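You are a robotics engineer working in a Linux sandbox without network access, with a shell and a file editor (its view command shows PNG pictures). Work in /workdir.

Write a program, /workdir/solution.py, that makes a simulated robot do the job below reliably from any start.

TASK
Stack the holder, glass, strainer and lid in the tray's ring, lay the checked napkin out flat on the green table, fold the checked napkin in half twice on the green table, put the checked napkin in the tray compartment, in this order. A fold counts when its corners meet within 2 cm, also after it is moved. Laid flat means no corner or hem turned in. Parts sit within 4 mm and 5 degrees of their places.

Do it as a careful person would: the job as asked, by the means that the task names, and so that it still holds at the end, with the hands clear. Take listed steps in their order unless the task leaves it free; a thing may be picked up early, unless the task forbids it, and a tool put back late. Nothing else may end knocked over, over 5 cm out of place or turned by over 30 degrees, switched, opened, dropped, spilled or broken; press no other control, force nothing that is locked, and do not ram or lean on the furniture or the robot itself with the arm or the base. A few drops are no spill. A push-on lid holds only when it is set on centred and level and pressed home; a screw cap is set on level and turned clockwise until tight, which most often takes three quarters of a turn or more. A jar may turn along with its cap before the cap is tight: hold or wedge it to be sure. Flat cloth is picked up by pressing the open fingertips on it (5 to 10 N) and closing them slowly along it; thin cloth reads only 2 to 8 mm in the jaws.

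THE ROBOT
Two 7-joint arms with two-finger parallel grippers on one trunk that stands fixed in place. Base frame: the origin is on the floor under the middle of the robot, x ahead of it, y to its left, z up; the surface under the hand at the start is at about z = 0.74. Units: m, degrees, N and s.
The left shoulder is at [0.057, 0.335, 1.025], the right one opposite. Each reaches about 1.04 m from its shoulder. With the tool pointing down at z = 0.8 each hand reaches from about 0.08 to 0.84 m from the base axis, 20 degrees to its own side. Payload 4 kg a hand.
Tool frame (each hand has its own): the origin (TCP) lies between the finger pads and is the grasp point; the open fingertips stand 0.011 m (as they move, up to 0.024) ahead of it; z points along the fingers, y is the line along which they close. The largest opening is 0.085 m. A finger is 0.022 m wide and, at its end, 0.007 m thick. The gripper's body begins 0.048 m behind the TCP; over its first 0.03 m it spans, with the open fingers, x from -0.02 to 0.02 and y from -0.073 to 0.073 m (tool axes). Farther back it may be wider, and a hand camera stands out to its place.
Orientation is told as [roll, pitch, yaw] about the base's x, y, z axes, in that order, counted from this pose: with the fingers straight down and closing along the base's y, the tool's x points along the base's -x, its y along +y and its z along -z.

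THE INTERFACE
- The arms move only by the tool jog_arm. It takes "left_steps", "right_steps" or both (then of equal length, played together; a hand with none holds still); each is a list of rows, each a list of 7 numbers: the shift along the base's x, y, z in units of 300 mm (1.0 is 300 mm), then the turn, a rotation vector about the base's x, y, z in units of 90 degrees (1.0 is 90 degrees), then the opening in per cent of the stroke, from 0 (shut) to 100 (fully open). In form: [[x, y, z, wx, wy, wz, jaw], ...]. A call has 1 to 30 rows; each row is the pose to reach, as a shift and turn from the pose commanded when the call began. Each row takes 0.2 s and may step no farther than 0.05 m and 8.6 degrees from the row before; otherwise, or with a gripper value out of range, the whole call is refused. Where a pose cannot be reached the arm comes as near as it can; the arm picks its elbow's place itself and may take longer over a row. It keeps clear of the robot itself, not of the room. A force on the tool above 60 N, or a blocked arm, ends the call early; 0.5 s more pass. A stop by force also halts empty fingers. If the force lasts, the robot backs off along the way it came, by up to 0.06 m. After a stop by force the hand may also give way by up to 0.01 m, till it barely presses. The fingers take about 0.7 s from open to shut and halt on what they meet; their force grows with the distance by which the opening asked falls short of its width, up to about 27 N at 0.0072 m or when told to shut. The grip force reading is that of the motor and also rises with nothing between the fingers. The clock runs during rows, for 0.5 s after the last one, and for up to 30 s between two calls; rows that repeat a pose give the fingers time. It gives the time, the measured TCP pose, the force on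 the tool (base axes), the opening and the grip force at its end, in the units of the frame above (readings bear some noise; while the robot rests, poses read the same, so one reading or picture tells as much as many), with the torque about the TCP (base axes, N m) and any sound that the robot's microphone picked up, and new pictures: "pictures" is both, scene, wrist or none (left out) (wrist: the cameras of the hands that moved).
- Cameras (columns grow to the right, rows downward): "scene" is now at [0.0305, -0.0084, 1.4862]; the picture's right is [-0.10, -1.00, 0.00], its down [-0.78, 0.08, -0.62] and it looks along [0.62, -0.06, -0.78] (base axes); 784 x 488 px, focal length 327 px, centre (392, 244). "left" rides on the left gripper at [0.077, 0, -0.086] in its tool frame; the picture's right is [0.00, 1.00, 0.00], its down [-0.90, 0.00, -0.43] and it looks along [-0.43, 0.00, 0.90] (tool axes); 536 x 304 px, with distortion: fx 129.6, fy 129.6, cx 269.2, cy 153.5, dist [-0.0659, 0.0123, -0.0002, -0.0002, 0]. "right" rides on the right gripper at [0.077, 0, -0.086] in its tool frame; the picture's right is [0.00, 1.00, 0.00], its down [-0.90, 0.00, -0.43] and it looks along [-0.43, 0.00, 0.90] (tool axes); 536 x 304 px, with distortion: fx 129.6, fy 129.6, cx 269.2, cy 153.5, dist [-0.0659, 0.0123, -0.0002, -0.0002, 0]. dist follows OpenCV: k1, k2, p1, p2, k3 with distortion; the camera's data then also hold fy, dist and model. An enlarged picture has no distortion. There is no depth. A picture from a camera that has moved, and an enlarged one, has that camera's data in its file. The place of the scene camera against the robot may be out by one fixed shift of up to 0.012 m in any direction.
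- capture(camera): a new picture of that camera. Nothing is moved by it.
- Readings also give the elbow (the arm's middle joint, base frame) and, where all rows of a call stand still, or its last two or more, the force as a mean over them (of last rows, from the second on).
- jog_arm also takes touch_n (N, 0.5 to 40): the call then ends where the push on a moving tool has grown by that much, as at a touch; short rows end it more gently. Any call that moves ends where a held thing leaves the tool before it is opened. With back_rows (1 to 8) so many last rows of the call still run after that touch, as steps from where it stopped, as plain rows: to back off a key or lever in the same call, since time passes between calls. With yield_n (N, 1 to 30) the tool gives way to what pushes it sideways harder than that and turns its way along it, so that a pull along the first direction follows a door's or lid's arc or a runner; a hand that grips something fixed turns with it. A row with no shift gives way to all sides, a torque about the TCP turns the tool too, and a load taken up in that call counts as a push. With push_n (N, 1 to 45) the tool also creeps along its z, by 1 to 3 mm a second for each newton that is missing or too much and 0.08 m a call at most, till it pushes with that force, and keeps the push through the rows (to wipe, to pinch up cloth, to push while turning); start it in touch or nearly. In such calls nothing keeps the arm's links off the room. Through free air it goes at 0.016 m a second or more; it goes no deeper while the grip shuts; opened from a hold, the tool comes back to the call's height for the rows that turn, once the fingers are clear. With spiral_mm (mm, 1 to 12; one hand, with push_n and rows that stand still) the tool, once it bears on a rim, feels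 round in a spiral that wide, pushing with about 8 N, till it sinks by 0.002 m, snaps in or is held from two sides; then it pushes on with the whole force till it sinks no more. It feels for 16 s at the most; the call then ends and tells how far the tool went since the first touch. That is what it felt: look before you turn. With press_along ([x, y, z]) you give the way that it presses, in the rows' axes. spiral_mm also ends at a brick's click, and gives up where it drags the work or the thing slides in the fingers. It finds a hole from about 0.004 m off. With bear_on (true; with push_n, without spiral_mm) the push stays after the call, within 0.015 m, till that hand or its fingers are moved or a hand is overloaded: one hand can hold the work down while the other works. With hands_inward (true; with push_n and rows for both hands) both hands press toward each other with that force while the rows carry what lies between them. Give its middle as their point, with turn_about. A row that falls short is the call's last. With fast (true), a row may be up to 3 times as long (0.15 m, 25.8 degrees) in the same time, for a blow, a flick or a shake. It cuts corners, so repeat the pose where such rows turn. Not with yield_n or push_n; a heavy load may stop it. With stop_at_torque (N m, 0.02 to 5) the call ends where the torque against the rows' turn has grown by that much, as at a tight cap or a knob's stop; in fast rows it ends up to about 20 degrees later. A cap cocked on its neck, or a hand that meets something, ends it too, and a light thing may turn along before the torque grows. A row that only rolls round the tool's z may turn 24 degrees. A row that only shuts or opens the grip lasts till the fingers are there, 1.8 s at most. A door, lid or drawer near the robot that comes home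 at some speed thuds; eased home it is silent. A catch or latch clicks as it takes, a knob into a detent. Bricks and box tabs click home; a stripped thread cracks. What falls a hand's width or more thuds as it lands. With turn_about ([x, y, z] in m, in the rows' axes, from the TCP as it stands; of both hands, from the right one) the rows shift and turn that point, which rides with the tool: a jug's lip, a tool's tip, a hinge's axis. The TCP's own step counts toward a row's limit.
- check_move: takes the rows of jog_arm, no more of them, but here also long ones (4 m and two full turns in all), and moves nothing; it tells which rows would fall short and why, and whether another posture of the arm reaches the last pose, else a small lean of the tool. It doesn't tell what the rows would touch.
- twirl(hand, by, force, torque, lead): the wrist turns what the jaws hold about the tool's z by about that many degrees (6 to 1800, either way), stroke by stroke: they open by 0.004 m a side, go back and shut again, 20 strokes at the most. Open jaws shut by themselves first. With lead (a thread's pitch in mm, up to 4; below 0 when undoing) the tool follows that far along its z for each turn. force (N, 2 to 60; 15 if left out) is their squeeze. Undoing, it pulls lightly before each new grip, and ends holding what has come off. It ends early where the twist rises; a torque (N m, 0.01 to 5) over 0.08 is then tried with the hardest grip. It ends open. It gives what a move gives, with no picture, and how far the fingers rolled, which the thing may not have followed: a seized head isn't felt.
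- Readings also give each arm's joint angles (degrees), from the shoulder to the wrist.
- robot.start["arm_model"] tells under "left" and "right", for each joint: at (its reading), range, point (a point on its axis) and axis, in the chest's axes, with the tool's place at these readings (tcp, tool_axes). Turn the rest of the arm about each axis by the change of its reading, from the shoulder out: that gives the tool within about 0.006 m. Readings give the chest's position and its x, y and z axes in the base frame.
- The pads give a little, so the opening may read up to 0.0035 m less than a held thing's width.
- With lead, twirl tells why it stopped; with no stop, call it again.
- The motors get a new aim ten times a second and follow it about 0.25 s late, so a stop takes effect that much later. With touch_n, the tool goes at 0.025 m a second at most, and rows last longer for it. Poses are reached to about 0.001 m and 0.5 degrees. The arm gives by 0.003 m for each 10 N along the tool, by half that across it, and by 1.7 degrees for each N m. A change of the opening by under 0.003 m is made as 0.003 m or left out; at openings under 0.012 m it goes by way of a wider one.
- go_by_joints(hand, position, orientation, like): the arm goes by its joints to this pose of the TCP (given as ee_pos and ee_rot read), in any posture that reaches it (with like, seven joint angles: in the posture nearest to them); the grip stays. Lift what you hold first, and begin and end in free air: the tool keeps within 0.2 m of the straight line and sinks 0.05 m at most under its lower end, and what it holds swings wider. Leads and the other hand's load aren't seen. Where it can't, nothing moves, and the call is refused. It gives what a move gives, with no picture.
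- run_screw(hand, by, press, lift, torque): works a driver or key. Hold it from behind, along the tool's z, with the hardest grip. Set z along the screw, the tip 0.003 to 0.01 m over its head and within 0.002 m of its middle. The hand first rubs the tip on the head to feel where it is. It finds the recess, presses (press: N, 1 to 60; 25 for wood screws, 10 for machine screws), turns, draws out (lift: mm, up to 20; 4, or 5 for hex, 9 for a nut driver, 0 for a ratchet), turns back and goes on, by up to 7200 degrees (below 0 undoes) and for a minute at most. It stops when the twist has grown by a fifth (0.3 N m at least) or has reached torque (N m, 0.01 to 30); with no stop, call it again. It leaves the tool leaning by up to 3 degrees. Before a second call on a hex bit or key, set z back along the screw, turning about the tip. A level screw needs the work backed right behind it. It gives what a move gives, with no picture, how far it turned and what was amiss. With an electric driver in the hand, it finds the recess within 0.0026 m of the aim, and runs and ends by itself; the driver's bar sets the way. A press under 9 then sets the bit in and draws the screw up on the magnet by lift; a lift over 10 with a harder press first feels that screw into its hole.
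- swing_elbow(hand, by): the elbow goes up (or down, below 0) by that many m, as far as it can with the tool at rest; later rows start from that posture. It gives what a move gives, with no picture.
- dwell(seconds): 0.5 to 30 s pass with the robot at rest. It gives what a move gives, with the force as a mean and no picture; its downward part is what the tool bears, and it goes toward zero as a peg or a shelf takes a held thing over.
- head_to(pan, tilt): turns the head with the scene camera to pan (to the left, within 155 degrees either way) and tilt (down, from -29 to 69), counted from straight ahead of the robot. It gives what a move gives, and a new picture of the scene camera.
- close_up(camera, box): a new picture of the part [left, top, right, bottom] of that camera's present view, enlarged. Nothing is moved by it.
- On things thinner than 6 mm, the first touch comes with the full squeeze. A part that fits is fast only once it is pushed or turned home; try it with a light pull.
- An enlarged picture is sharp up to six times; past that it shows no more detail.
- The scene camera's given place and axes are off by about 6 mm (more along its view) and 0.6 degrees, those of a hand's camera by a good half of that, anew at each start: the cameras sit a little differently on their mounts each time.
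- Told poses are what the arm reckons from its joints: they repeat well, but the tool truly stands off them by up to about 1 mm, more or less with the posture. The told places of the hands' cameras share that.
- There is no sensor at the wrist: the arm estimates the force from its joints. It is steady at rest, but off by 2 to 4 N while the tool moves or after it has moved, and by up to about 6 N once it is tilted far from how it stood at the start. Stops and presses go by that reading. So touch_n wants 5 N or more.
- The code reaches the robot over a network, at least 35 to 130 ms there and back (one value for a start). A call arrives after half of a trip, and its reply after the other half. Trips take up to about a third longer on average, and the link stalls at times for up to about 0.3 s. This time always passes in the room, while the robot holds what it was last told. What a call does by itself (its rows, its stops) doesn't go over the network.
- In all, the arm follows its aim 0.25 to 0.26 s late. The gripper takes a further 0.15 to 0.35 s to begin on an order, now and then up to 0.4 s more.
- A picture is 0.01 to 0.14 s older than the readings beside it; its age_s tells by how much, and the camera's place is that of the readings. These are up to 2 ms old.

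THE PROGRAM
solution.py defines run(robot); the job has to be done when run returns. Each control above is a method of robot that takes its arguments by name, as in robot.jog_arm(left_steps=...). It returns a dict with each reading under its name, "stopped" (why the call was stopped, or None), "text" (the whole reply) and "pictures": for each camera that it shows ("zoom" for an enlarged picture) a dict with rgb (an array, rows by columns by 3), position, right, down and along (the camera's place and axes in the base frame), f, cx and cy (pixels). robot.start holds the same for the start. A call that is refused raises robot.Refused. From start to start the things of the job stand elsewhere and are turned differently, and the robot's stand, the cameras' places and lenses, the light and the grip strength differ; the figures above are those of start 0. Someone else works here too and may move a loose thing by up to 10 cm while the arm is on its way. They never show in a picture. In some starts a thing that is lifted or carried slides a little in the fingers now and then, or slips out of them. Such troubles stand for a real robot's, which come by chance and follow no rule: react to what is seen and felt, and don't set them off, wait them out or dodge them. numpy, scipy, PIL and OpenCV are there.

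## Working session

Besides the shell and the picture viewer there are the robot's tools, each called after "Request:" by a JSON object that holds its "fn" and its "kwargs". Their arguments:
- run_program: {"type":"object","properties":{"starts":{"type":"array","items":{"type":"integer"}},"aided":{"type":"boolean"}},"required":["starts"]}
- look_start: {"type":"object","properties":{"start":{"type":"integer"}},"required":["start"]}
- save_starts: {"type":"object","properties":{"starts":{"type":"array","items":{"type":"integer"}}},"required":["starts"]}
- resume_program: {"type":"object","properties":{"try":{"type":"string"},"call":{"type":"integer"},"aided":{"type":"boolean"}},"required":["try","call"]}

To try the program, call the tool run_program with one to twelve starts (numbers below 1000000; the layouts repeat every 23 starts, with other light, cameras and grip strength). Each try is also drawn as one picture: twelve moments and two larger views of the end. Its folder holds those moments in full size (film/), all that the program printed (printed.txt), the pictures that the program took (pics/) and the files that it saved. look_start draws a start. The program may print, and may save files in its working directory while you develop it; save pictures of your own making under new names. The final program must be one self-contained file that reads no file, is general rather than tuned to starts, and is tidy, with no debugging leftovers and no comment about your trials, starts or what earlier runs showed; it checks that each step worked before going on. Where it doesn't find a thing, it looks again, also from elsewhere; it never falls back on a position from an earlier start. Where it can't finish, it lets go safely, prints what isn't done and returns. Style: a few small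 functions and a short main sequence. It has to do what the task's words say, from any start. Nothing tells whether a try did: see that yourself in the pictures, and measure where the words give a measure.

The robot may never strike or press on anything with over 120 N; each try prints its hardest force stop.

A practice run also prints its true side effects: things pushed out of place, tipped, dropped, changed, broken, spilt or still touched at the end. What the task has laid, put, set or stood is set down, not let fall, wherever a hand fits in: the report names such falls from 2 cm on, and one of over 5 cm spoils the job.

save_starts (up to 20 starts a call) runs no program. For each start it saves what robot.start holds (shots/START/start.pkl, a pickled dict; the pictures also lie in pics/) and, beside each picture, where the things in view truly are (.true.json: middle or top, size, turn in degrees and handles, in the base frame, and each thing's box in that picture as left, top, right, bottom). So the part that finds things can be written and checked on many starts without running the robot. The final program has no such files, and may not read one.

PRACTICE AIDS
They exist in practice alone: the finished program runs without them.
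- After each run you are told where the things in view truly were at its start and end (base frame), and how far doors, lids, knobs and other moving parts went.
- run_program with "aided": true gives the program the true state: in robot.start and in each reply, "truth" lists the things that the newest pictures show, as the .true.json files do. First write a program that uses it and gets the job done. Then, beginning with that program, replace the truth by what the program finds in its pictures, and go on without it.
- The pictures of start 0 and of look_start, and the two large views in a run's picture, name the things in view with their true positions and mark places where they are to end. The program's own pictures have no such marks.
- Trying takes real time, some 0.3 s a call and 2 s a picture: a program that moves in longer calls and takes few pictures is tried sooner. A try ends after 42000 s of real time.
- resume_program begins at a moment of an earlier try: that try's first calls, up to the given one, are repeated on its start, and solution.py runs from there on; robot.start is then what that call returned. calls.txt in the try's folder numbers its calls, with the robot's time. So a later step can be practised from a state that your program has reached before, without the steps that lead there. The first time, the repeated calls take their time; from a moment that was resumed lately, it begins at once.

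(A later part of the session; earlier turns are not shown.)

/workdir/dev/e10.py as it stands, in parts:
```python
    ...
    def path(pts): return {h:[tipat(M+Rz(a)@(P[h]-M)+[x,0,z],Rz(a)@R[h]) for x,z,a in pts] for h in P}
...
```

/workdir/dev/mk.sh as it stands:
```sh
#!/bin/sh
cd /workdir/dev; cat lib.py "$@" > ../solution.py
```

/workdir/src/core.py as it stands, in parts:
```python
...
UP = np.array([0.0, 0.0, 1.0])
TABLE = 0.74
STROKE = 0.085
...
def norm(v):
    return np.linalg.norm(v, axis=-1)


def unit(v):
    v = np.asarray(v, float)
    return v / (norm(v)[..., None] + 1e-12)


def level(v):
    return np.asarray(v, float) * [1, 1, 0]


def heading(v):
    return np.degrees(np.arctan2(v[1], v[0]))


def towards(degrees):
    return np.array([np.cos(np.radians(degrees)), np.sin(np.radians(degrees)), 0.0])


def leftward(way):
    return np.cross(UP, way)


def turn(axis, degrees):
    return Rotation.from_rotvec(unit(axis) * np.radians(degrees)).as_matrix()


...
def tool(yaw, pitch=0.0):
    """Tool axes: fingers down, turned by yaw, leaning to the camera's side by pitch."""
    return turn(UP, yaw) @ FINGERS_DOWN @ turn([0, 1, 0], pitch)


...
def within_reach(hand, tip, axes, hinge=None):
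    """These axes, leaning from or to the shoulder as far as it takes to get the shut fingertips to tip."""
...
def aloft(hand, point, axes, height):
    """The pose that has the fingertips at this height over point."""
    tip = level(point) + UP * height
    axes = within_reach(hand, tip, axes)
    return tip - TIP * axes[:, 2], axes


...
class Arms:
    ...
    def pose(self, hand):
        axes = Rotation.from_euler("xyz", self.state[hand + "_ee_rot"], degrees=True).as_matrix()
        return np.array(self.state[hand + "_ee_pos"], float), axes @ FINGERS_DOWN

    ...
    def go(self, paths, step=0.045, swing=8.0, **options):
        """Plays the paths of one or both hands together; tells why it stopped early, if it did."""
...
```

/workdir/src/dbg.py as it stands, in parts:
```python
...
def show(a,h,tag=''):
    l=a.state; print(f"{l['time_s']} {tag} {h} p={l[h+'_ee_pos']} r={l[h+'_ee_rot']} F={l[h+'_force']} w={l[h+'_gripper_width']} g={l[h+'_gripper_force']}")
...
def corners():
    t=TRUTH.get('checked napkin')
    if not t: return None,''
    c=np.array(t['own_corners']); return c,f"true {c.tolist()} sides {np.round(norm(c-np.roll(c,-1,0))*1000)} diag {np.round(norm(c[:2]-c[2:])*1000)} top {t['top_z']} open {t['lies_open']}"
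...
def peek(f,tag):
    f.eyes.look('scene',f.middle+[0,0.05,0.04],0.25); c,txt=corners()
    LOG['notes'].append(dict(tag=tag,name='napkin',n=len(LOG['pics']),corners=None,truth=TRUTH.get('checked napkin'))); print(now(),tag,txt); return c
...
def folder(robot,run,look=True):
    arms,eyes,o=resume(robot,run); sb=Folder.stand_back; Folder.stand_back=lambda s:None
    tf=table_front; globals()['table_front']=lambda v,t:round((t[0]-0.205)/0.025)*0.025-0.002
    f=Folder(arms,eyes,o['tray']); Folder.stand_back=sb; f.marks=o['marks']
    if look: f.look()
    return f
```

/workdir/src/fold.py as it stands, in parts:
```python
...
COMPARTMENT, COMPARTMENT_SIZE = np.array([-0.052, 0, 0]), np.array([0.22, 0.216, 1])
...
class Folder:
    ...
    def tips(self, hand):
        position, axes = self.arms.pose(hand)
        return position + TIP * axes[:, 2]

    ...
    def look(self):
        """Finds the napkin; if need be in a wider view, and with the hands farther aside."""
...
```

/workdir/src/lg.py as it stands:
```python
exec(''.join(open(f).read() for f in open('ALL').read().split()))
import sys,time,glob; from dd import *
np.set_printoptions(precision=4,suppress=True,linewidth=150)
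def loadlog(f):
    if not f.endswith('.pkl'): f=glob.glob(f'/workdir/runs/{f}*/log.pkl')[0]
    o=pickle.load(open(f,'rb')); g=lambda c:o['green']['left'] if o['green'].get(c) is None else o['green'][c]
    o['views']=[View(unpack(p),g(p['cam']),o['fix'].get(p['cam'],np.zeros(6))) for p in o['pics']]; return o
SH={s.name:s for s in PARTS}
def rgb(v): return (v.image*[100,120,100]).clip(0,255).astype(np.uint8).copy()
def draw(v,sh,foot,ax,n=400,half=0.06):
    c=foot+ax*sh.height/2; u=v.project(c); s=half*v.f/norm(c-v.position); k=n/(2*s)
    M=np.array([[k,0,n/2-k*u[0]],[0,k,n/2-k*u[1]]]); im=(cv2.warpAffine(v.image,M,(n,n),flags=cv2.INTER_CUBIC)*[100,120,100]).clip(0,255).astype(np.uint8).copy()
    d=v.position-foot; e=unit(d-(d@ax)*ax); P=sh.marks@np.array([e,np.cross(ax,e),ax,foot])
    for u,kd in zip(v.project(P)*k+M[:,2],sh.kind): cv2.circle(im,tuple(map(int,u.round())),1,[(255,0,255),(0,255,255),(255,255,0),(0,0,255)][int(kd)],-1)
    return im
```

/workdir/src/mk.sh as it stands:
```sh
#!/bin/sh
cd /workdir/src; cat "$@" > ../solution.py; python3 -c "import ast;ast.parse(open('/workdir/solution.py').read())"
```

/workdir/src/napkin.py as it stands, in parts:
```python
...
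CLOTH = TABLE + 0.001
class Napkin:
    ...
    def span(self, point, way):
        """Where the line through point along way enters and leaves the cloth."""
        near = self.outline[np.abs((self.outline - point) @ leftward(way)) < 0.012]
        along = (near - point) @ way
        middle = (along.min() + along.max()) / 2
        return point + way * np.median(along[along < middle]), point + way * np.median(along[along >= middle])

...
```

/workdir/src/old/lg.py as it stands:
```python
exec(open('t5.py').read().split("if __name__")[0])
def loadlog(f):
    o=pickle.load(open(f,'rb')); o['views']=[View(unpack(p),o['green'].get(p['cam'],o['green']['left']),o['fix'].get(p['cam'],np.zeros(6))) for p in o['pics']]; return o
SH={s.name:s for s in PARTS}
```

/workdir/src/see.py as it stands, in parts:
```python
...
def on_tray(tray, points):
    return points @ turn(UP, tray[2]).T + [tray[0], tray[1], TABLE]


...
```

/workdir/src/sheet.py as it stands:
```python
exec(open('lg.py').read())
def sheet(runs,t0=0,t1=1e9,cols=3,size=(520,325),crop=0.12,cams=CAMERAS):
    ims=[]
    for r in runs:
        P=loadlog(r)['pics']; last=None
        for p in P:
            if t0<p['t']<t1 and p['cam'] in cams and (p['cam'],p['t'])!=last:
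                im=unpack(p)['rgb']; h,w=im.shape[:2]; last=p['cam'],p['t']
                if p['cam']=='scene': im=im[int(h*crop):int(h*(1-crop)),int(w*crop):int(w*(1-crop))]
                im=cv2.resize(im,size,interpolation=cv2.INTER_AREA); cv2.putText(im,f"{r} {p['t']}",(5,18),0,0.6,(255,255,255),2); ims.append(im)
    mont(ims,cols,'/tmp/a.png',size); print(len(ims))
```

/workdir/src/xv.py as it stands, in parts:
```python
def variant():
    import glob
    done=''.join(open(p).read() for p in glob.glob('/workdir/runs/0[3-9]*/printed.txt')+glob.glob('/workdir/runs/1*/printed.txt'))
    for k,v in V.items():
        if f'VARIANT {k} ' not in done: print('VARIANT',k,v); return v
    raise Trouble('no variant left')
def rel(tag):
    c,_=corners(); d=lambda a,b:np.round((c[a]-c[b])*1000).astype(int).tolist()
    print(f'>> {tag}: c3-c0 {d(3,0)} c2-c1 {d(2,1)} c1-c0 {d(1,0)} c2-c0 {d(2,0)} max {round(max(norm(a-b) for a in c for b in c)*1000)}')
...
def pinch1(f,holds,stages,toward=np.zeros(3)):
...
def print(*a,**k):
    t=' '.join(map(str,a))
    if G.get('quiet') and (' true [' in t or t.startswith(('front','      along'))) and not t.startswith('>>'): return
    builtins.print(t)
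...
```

Request:
{"fn": "resume_program", "kwargs": {"try": "040_start70", "call": 115, "aided": true}}

```text
start 70: the program ran to its end; ended at 163 s after 21 calls; force stops 0; side effects: none; picture: runs/055_start70/film.png
truly, at the start (base frame, m): glass holder middle [0.712, 0.372, 0.774], turned 6.0 degrees; tea glass middle [0.578, 0.415, 0.795], turned -13.0 degrees; tea strainer middle [0.47, 0.384, 0.783], turned -90.0 degrees; strainer lid middle [0.389, 0.403, 0.766], turned 74.0 degrees; checked napkin middle [0.562, -0.107, 0.751], its own corners [[0.485, 0.031, 0.741], [0.366, -0.135, 0.741], [0.649, -0.214, 0.741], [0.757, -0.072, 0.741]], 57% lying open; green table top [0.665, 0.11, 0.74], turned -90.0 degrees; tray compartment top [0.478, 0.195, 0.746], turned -90.0 degrees; narrow board middle [0.525, 0.384, 0.746], turned -90.0 degrees; tea tray middle [0.53, 0.195, 0.75], turned -90.0 degrees
truly, at the end (base frame, m): glass holder middle [0.712, 0.372, 0.774], turned 6.0 degrees; tea glass middle [0.578, 0.415, 0.795], turned -13.0 degrees; tea strainer middle [0.47, 0.384, 0.783], turned -90.0 degrees; strainer lid middle [0.389, 0.403, 0.766], turned 74.0 degrees; checked napkin middle [0.48, 0.203, 0.749], its own corners [[0.404, 0.121, 0.747], [0.401, 0.141, 0.749], [0.416, 0.12, 0.75], [0.409, 0.118, 0.747]], 26% lying open; green table top [0.665, 0.11, 0.74], turned -90.0 degrees; tray compartment top [0.478, 0.195, 0.746], turned -90.0 degrees; narrow board middle [0.525, 0.384, 0.746], turned -90.0 degrees; tea tray middle [0.53, 0.195, 0.75], turned -90.0 degrees
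VARIANT j1 {}
>> start: c3-c0 [6, 5, 0] c2-c1 [0, 8, 0] c1-c0 [9, 3, 3] c2-c0 [9, 11, 3] max 15
edge [ 0.4728 -0.1994  0.741 ] -89.11285169927092
147.9 scooped left p=[0.4963, -0.2004, 0.7665] r=[0.1, -0.2, -88.9] F=[-2.1, 1.0, 10.7] w=0.0049 g=7.0
>> scooped: c3-c0 [7, 6, 0] c2-c1 [7, 9, 1] c1-c0 [2, 3, 2] c2-c0 [9, 12, 3] max 15
>> turned: c3-c0 [6, -5, 0] c2-c1 [14, -19, 0] c1-c0 [-1, 13, 3] c2-c0 [13, -6, 3] max 24
151.8  left p=[0.5011, -0.0479, 0.7706] r=[9.7, 0.4, -179.9] F=[-0.7, 0.1, 0.9] w=0.0023 g=29.6
>> in: c3-c0 [6, -3, 0] c2-c1 [15, -21, 1] c1-c0 [-2, 20, 2] c2-c0 [13, -1, 3] max 26
>> END: c3-c0 [5, -3, 0] c2-c1 [15, -21, 1] c1-c0 [-3, 20, 2] c2-c0 [12, -1, 3] max 26
real 301.902818441391
```

Request:
{"fn": "resume_program", "kwargs": {"try": "040_start70", "call": 115, "aided": true}}

```text
start 70: the program ran to its end; ended at 164 s after 21 calls; force stops 0; side effects: none; picture: runs/056_start70/film.png
truly, at the start (base frame, m): glass holder middle [0.712, 0.372, 0.774], turned 6.0 degrees; tea glass middle [0.578, 0.415, 0.795], turned -13.0 degrees; tea strainer middle [0.47, 0.384, 0.783], turned -90.0 degrees; strainer lid middle [0.389, 0.403, 0.766], turned 74.0 degrees; checked napkin middle [0.562, -0.107, 0.751], its own corners [[0.485, 0.031, 0.741], [0.366, -0.135, 0.741], [0.649, -0.214, 0.741], [0.757, -0.072, 0.741]], 57% lying open; green table top [0.665, 0.11, 0.74], turned -90.0 degrees; tray compartment top [0.478, 0.195, 0.746], turned -90.0 degrees; narrow board middle [0.525, 0.384, 0.746], turned -90.0 degrees; tea tray middle [0.53, 0.195, 0.75], turned -90.0 degrees
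truly, at the end (base frame, m): glass holder middle [0.712, 0.372, 0.774], turned 6.0 degrees; tea glass middle [0.578, 0.415, 0.795], turned -13.0 degrees; tea strainer middle [0.47, 0.384, 0.783], turned -90.0 degrees; strainer lid middle [0.389, 0.403, 0.766], turned 74.0 degrees; checked napkin middle [0.485, 0.206, 0.75], its own corners [[0.409, 0.121, 0.747], [0.421, 0.135, 0.751], [0.428, 0.119, 0.75], [0.414, 0.119, 0.747]], 27% lying open; green table top [0.665, 0.11, 0.74], turned -90.0 degrees; tray compartment top [0.477, 0.195, 0.746], turned -90.0 degrees; narrow board middle [0.525, 0.384, 0.746], turned -90.0 degrees; tea tray middle [0.53, 0.195, 0.75], turned -90.0 degrees
VARIANT j2 {'R': 0.02}
>> start: c3-c0 [6, 5, 0] c2-c1 [0, 8, 0] c1-c0 [9, 3, 3] c2-c0 [9, 11, 3] max 15
edge [ 0.4728 -0.1994  0.741 ] -89.11285169927092
148.5 scooped left p=[0.4964, -0.2011, 0.7675] r=[0.1, -0.3, -88.8] F=[-1.7, 0.1, 9.5] w=0.0084 g=26.9
>> scooped: c3-c0 [6, 6, 0] c2-c1 [6, 6, 0] c1-c0 [3, 7, 3] c2-c0 [9, 13, 3] max 16
>> turned: c3-c0 [6, -5, 0] c2-c1 [10, -15, -2] c1-c0 [4, 10, 4] c2-c0 [14, -5, 2] max 18
152.2  left p=[0.5513, -0.0988, 0.7703] r=[10.0, 0.3, 179.6] F=[0.6, 0.0, 0.2] w=0.003 g=11.1
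>> in: c3-c0 [6, -3, 0] c2-c1 [6, -16, -1] c1-c0 [13, 14, 4] c2-c0 [19, -2, 3] max 20
>> END: c3-c0 [5, -2, 0] c2-c1 [7, -16, -1] c1-c0 [12, 14, 4] c2-c0 [19, -2, 3] max 19
real 313.7734730243683
```

```bash
cd /workdir/src; python3 - <<'EOF'
exec(open('sheet.py').read()); sheet(['055','056'],0,cols=4,size=(480,330),crop=0.15)
for r in ('055','044'):
    for p in loadlog(r)['pics']:
        t=p['truth'].get('checked napkin')
        if t and p['cam']=='scene' and p['t']>125: print(r,p['t'],(np.array(t['own_corners'])[:,:2]*1000).round().astype(int).tolist())
EOF
```

```text
10
055 136.1 [[616, -275], [625, -272], [625, -264], [622, -270]]
055 136.1 [[616, -275], [625, -272], [625, -264], [622, -270]]
055 147.9 [[626, -268], [628, -265], [635, -256], [633, -262]]
055 151.8 [[436, -194], [435, -181], [449, -200], [442, -199]]
055 155.7 [[404, 119], [402, 139], [417, 118], [410, 116]]
055 162.6 [[404, 121], [401, 141], [416, 120], [409, 118]]
044 128.7 [[560, -270], [552, -262], [542, -269], [556, -273]]
044 136.5 [[561, -268], [553, -260], [543, -267], [557, -271]]
044 146.3 [[564, -274], [553, -269], [542, -276], [557, -280]]
044 149.2 [[560, -65], [548, -61], [538, -68], [553, -71]]
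044 150.8 [[559, 5], [548, 9], [537, 2], [552, -1]]
044 152.7 [[559, 125], [544, 123], [536, 121], [551, 120]]
044 159.6 [[558, 128], [544, 126], [536, 124], [551, 123]]
```

View /tmp/a.png

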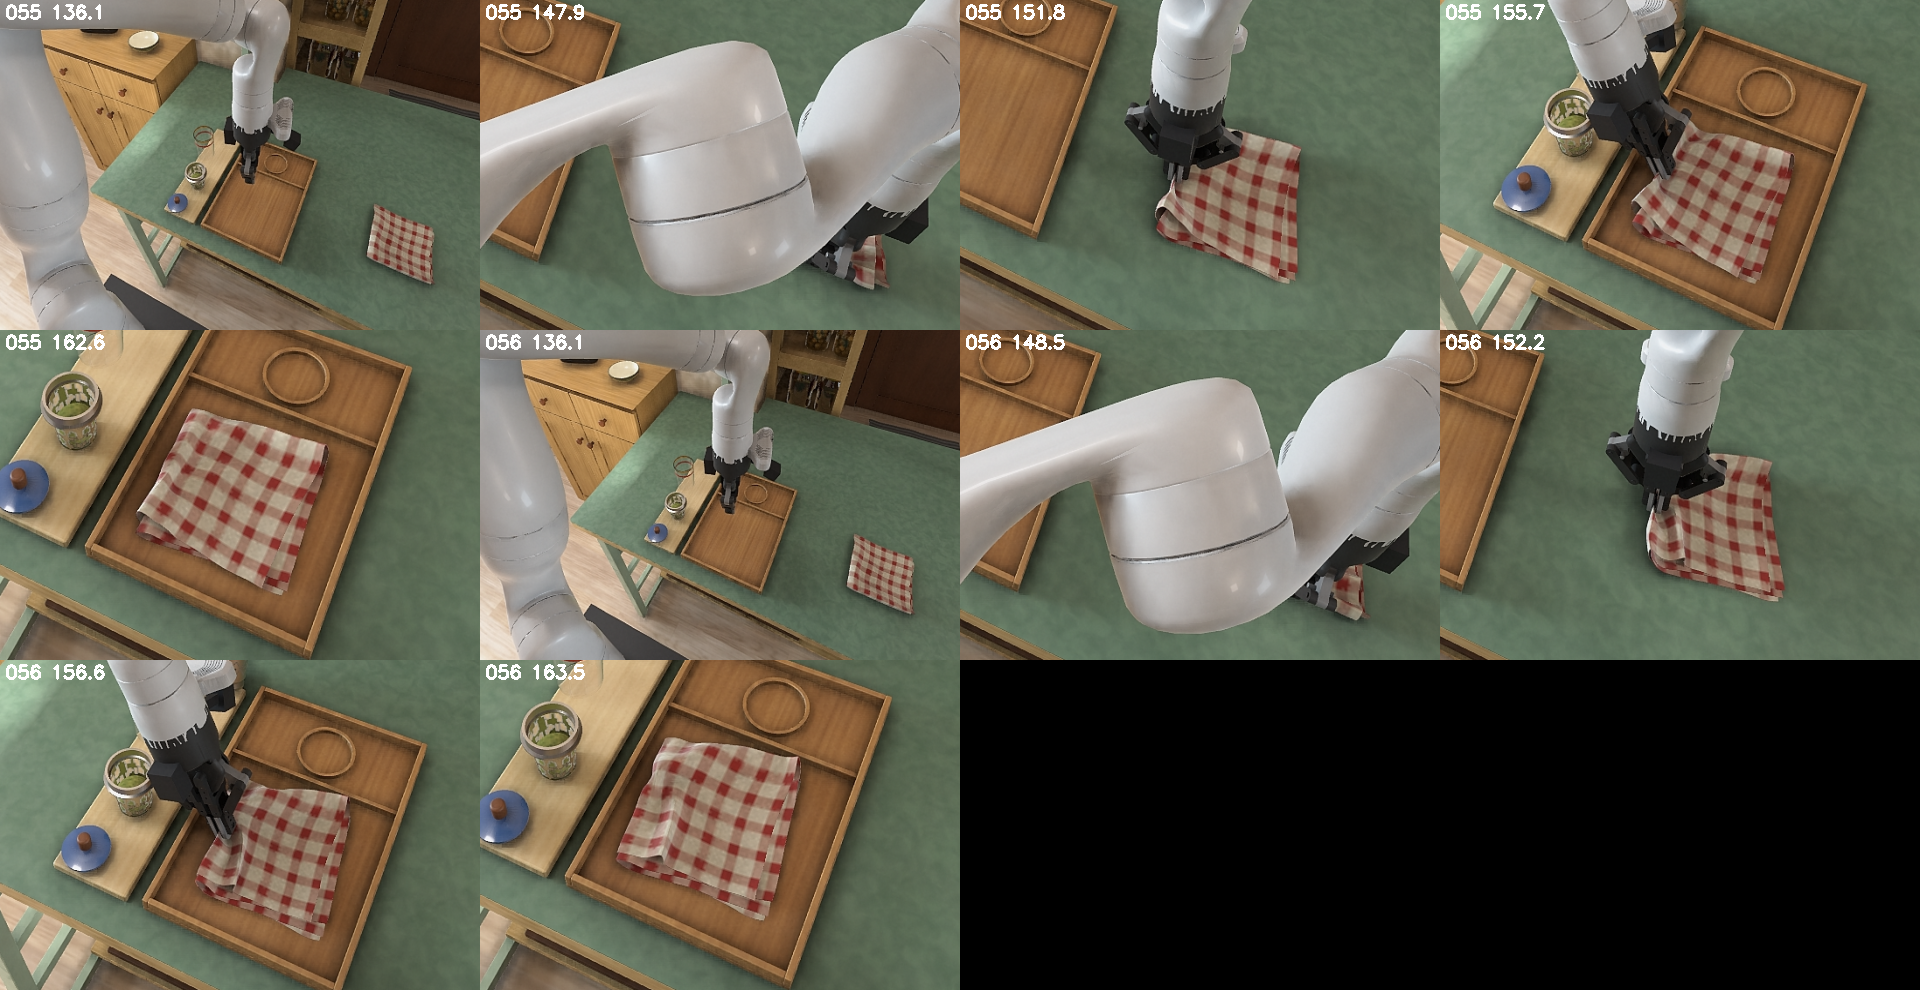

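```bash
cd /workdir/src; cat >> xv.py <<'EOF'
def tow(f,inside=0.024,jaw=50,pitch=0,along=0.0,R=0.0,low=0.012,high=0.06,roll=20,stages=None,L=0.12,troll=10,out=0.0):
    A=f.arms; n=f.napkin; way=unit(n.corners[1]-n.corners[0]); inward=leftward(way); edge=n.span(n.centre+along*way,inward)[0]; Y=towards(90)
    axes=tool(heading(way),pitch); p=edge-(jaw/200*STROKE-inside)*inward; print('edge',edge,heading(way))
    axes=within_reach('left',p+0.04*UP,axes,inward*-1)
    pinch1(f,{'left':(p,axes)},stages or ((jaw,jaw,42,34,26,26),(18,9,0)),inward); show(A,'left','scooped'); peek(f,'scooped'); rel('scooped')
    s=level(f.tips('left')); end=level(on_tray(f.tray,COMPARTMENT+[0,0.068,0]))
    P=lambda pt,h,hd,r:aloft('left',pt,turn(towards(hd+90),r)@tool(hd-270,pitch),TABLE+h)
    b=s-out*inward; c=np.array([end[0],s[1]+0.1,0]); t=np.linspace(0,1,200)[:,None]
    pts=(1-t)**3*s+3*t*(1-t)**2*b+3*t*t*(1-t)*c+t**3*end; d=np.append(0,np.cumsum(norm(np.diff(pts,axis=0))))
    tail=s+L*inward; path=[]; last=-1; ys=[]
    for q,dd in zip(pts,d):
        tail=q+L*unit(tail-q)
        if dd-last>0.016 or dd==d[-1]:
            last=dd; h=np.interp(q[1],[f.left-0.12,f.left-0.07,f.left-0.03,f.left+0.05,end[1]-0.04,end[1]],[low,0.04,high,high,0.035,0.018])
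            path.append(P(q,h,heading(q-tail)%360,np.interp(dd,[0,0.03,0.15],[0,troll,roll]))); ys.append(q[1])
    k=int(np.searchsorted(ys,f.left-0.12))
    A.go({'left':path[:k]},step=0.03); f.middle=level(f.tips('left'))+[0,-0.07,CLOTH]; peek(f,'turned'); rel('turned'); show(A,'left')
    A.go({'left':path[k:]},step=0.03); f.middle=on_tray(f.tray,COMPARTMENT); peek(f,'in'); rel('in'); show(A,'left')
    steps=[(Y*j/200*STROKE+0.002*k*UP,j) for k,j in enumerate((15,30,30,30),1)]+[(0.018*Y+0.045*UP,30)]
    A.go({'left':[(A.pose('left')[0]+d,None,j) for d,j in steps]})
    f.middle=on_tray(f.tray,COMPARTMENT+0.012*UP); f.park['left']=f.middle+[-0.05,0.3,0.22],tool(-255); f.look(); rel('END')
EOF
cat > x9.py <<'EOF'
V={'k1':dict(out=0.0),'k2':dict(out=0.1,inside=0.018)}
def dev(robot):
    k=variant(); f=folder(robot,'035'); rel('start'); tow(f,**k)
EOF
./mk.sh $(cat ALL) dbg.py xv.py x9.py
```

```text
(no output)
```

Request:
{"fn": "resume_program", "kwargs": {"try": "040_start70", "call": 115, "aided": true}}

```text
start 70: the program ran to its end; ended at 162 s after 21 calls; force stops 0; side effects: none; picture: runs/057_start70/film.png
truly, at the start (base frame, m): glass holder middle [0.712, 0.372, 0.774], turned 6.0 degrees; tea glass middle [0.578, 0.415, 0.795], turned -13.0 degrees; tea strainer middle [0.47, 0.384, 0.783], turned -90.0 degrees; strainer lid middle [0.389, 0.403, 0.766], turned 74.0 degrees; checked napkin middle [0.562, -0.107, 0.751], its own corners [[0.485, 0.031, 0.741], [0.366, -0.135, 0.741], [0.649, -0.214, 0.741], [0.757, -0.072, 0.741]], 57% lying open; green table top [0.665, 0.11, 0.74], turned -90.0 degrees; tray compartment top [0.478, 0.195, 0.746], turned -90.0 degrees; narrow board middle [0.525, 0.384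, 0.746], turned -90.0 degrees; tea tray middle [0.53, 0.195, 0.75], turned -90.0 degrees
truly, at the end (base frame, m): glass holder middle [0.712, 0.372, 0.774], turned 6.0 degrees; tea glass middle [0.578, 0.415, 0.795], turned -13.0 degrees; tea strainer middle [0.47, 0.385, 0.783], turned -90.0 degrees; strainer lid middle [0.389, 0.403, 0.766], turned 74.0 degrees; checked napkin middle [0.482, 0.204, 0.749], its own corners [[0.405, 0.121, 0.747], [0.421, 0.13, 0.751], [0.424, 0.118, 0.75], [0.41, 0.118, 0.747]], 27% lying open; green table top [0.665, 0.11, 0.74], turned -90.0 degrees; tray compartment top [0.478, 0.195, 0.746], turned -90.0 degrees; narrow board middle [0.525, 0.384, 0.746], turned -90.0 degrees; tea tray middle [0.53, 0.195, 0.75], turned -90.0 degrees
VARIANT k1 {'out': 0.0}
>> start: c3-c0 [6, 5, 0] c2-c1 [0, 8, 0] c1-c0 [9, 3, 3] c2-c0 [9, 11, 3] max 15
edge [ 0.4728 -0.1994  0.741 ] -89.11285169927092
147.9 scooped left p=[0.4963, -0.2008, 0.7681] r=[-0.4, -0.2, -89.5] F=[-2.3, 0.3, 12.1] w=0.0061 g=22.2
>> scooped: c3-c0 [6, 5, 0] c2-c1 [1, 7, 0] c1-c0 [8, 5, 3] c2-c0 [9, 12, 3] max 15
>> turned: c3-c0 [7, -2, 0] c2-c1 [7, -8, -1] c1-c0 [10, 12, 4] c2-c0 [17, 4, 3] max 18
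151.2  left p=[0.4795, -0.0411, 0.7677] r=[19.9, 0.1, -145.7] F=[0.4, 0.1, 1.5] w=0.0027 g=29.5
>> in: c3-c0 [5, -3, 0] c2-c1 [1, -12, -1] c1-c0 [18, 10, 4] c2-c0 [19, -2, 3] max 21
155.5  left p=[0.4767, 0.2715, 0.7806] r=[19.9, 0.1, -176.7] F=[0.6, -0.5, 1.7] w=0.0027 g=29.4
>> END: c3-c0 [5, -3, 0] c2-c1 [3, -12, -1] c1-c0 [16, 9, 4] c2-c0 [19, -3, 3] max 19
real 255.74190664291382
```

Request:
{"fn": "resume_program", "kwargs": {"try": "040_start70", "call": 115, "aided": true}}

```text
start 70: the program ran to its end; ended at 164 s after 21 calls; force stops 0; side effects: none; picture: runs/058_start70/film.png
truly, at the start (base frame, m): glass holder middle [0.712, 0.372, 0.774], turned 6.0 degrees; tea glass middle [0.578, 0.415, 0.795], turned -13.0 degrees; tea strainer middle [0.47, 0.384, 0.783], turned -90.0 degrees; strainer lid middle [0.389, 0.403, 0.766], turned 74.0 degrees; checked napkin middle [0.562, -0.107, 0.751], its own corners [[0.485, 0.031, 0.741], [0.366, -0.135, 0.741], [0.649, -0.214, 0.741], [0.757, -0.072, 0.741]], 57% lying open; green table top [0.665, 0.11, 0.74], turned -90.0 degrees; tray compartment top [0.478, 0.195, 0.746], turned -90.0 degrees; narrow board middle [0.525, 0.384, 0.746], turned -90.0 degrees; tea tray middle [0.53, 0.195, 0.75], turned -90.0 degrees
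truly, at the end (base frame, m): glass holder middle [0.712, 0.372, 0.774], turned 6.0 degrees; tea glass middle [0.578, 0.415, 0.795], turned -13.0 degrees; tea strainer middle [0.47, 0.384, 0.783], turned -90.0 degrees; strainer lid middle [0.389, 0.403, 0.766], turned 74.0 degrees; checked napkin middle [0.48, 0.198, 0.749], its own corners [[0.4, 0.122, 0.747], [0.41, 0.119, 0.75], [0.415, 0.121, 0.749], [0.404, 0.12, 0.747]], 27% lying open; green table top [0.665, 0.11, 0.74], turned -90.0 degrees; tray compartment top [0.477, 0.195, 0.746], turned -90.0 degrees; narrow board middle [0.525, 0.384, 0.746], turned -90.0 degrees; tea tray middle [0.53, 0.195, 0.75], turned -90.0 degrees
VARIANT k2 {'out': 0.1, 'inside': 0.018}
>> start: c3-c0 [6, 5, 0] c2-c1 [0, 8, 0] c1-c0 [9, 3, 3] c2-c0 [9, 11, 3] max 15
edge [ 0.4728 -0.1994  0.741 ] -89.11285169927092
148.2 scooped left p=[0.4904, -0.2006, 0.7668] r=[0.2, -0.2, -89.0] F=[-1.3, 0.6, 7.9] w=0.003 g=30.1
>> scooped: c3-c0 [6, 5, 0] c2-c1 [0, 8, 0] c1-c0 [9, 4, 3] c2-c0 [9, 12, 3] max 15
>> turned: c3-c0 [8, -3, 0] c2-c1 [7, 4, -1] c1-c0 [9, 0, 4] c2-c0 [16, 4, 3] max 17
152.1  left p=[0.4492, -0.0424, 0.7696] r=[19.9, 0.3, -150.3] F=[0.4, 0.4, 0.9] w=0.0027 g=29.7
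>> in: c3-c0 [4, -3, 0] c2-c1 [5, 2, -2] c1-c0 [10, -3, 4] c2-c0 [15, -1, 2] max 15
157.2  left p=[0.4779, 0.2716, 0.7824] r=[19.9, 0.0, 180.0] F=[1.7, 0.0, 1.1] w=0.003 g=29.4
>> END: c3-c0 [4, -2, 0] c2-c1 [5, 2, -1] c1-c0 [10, -3, 3] c2-c0 [15, -1, 2] max 15
real 316.29587841033936
```

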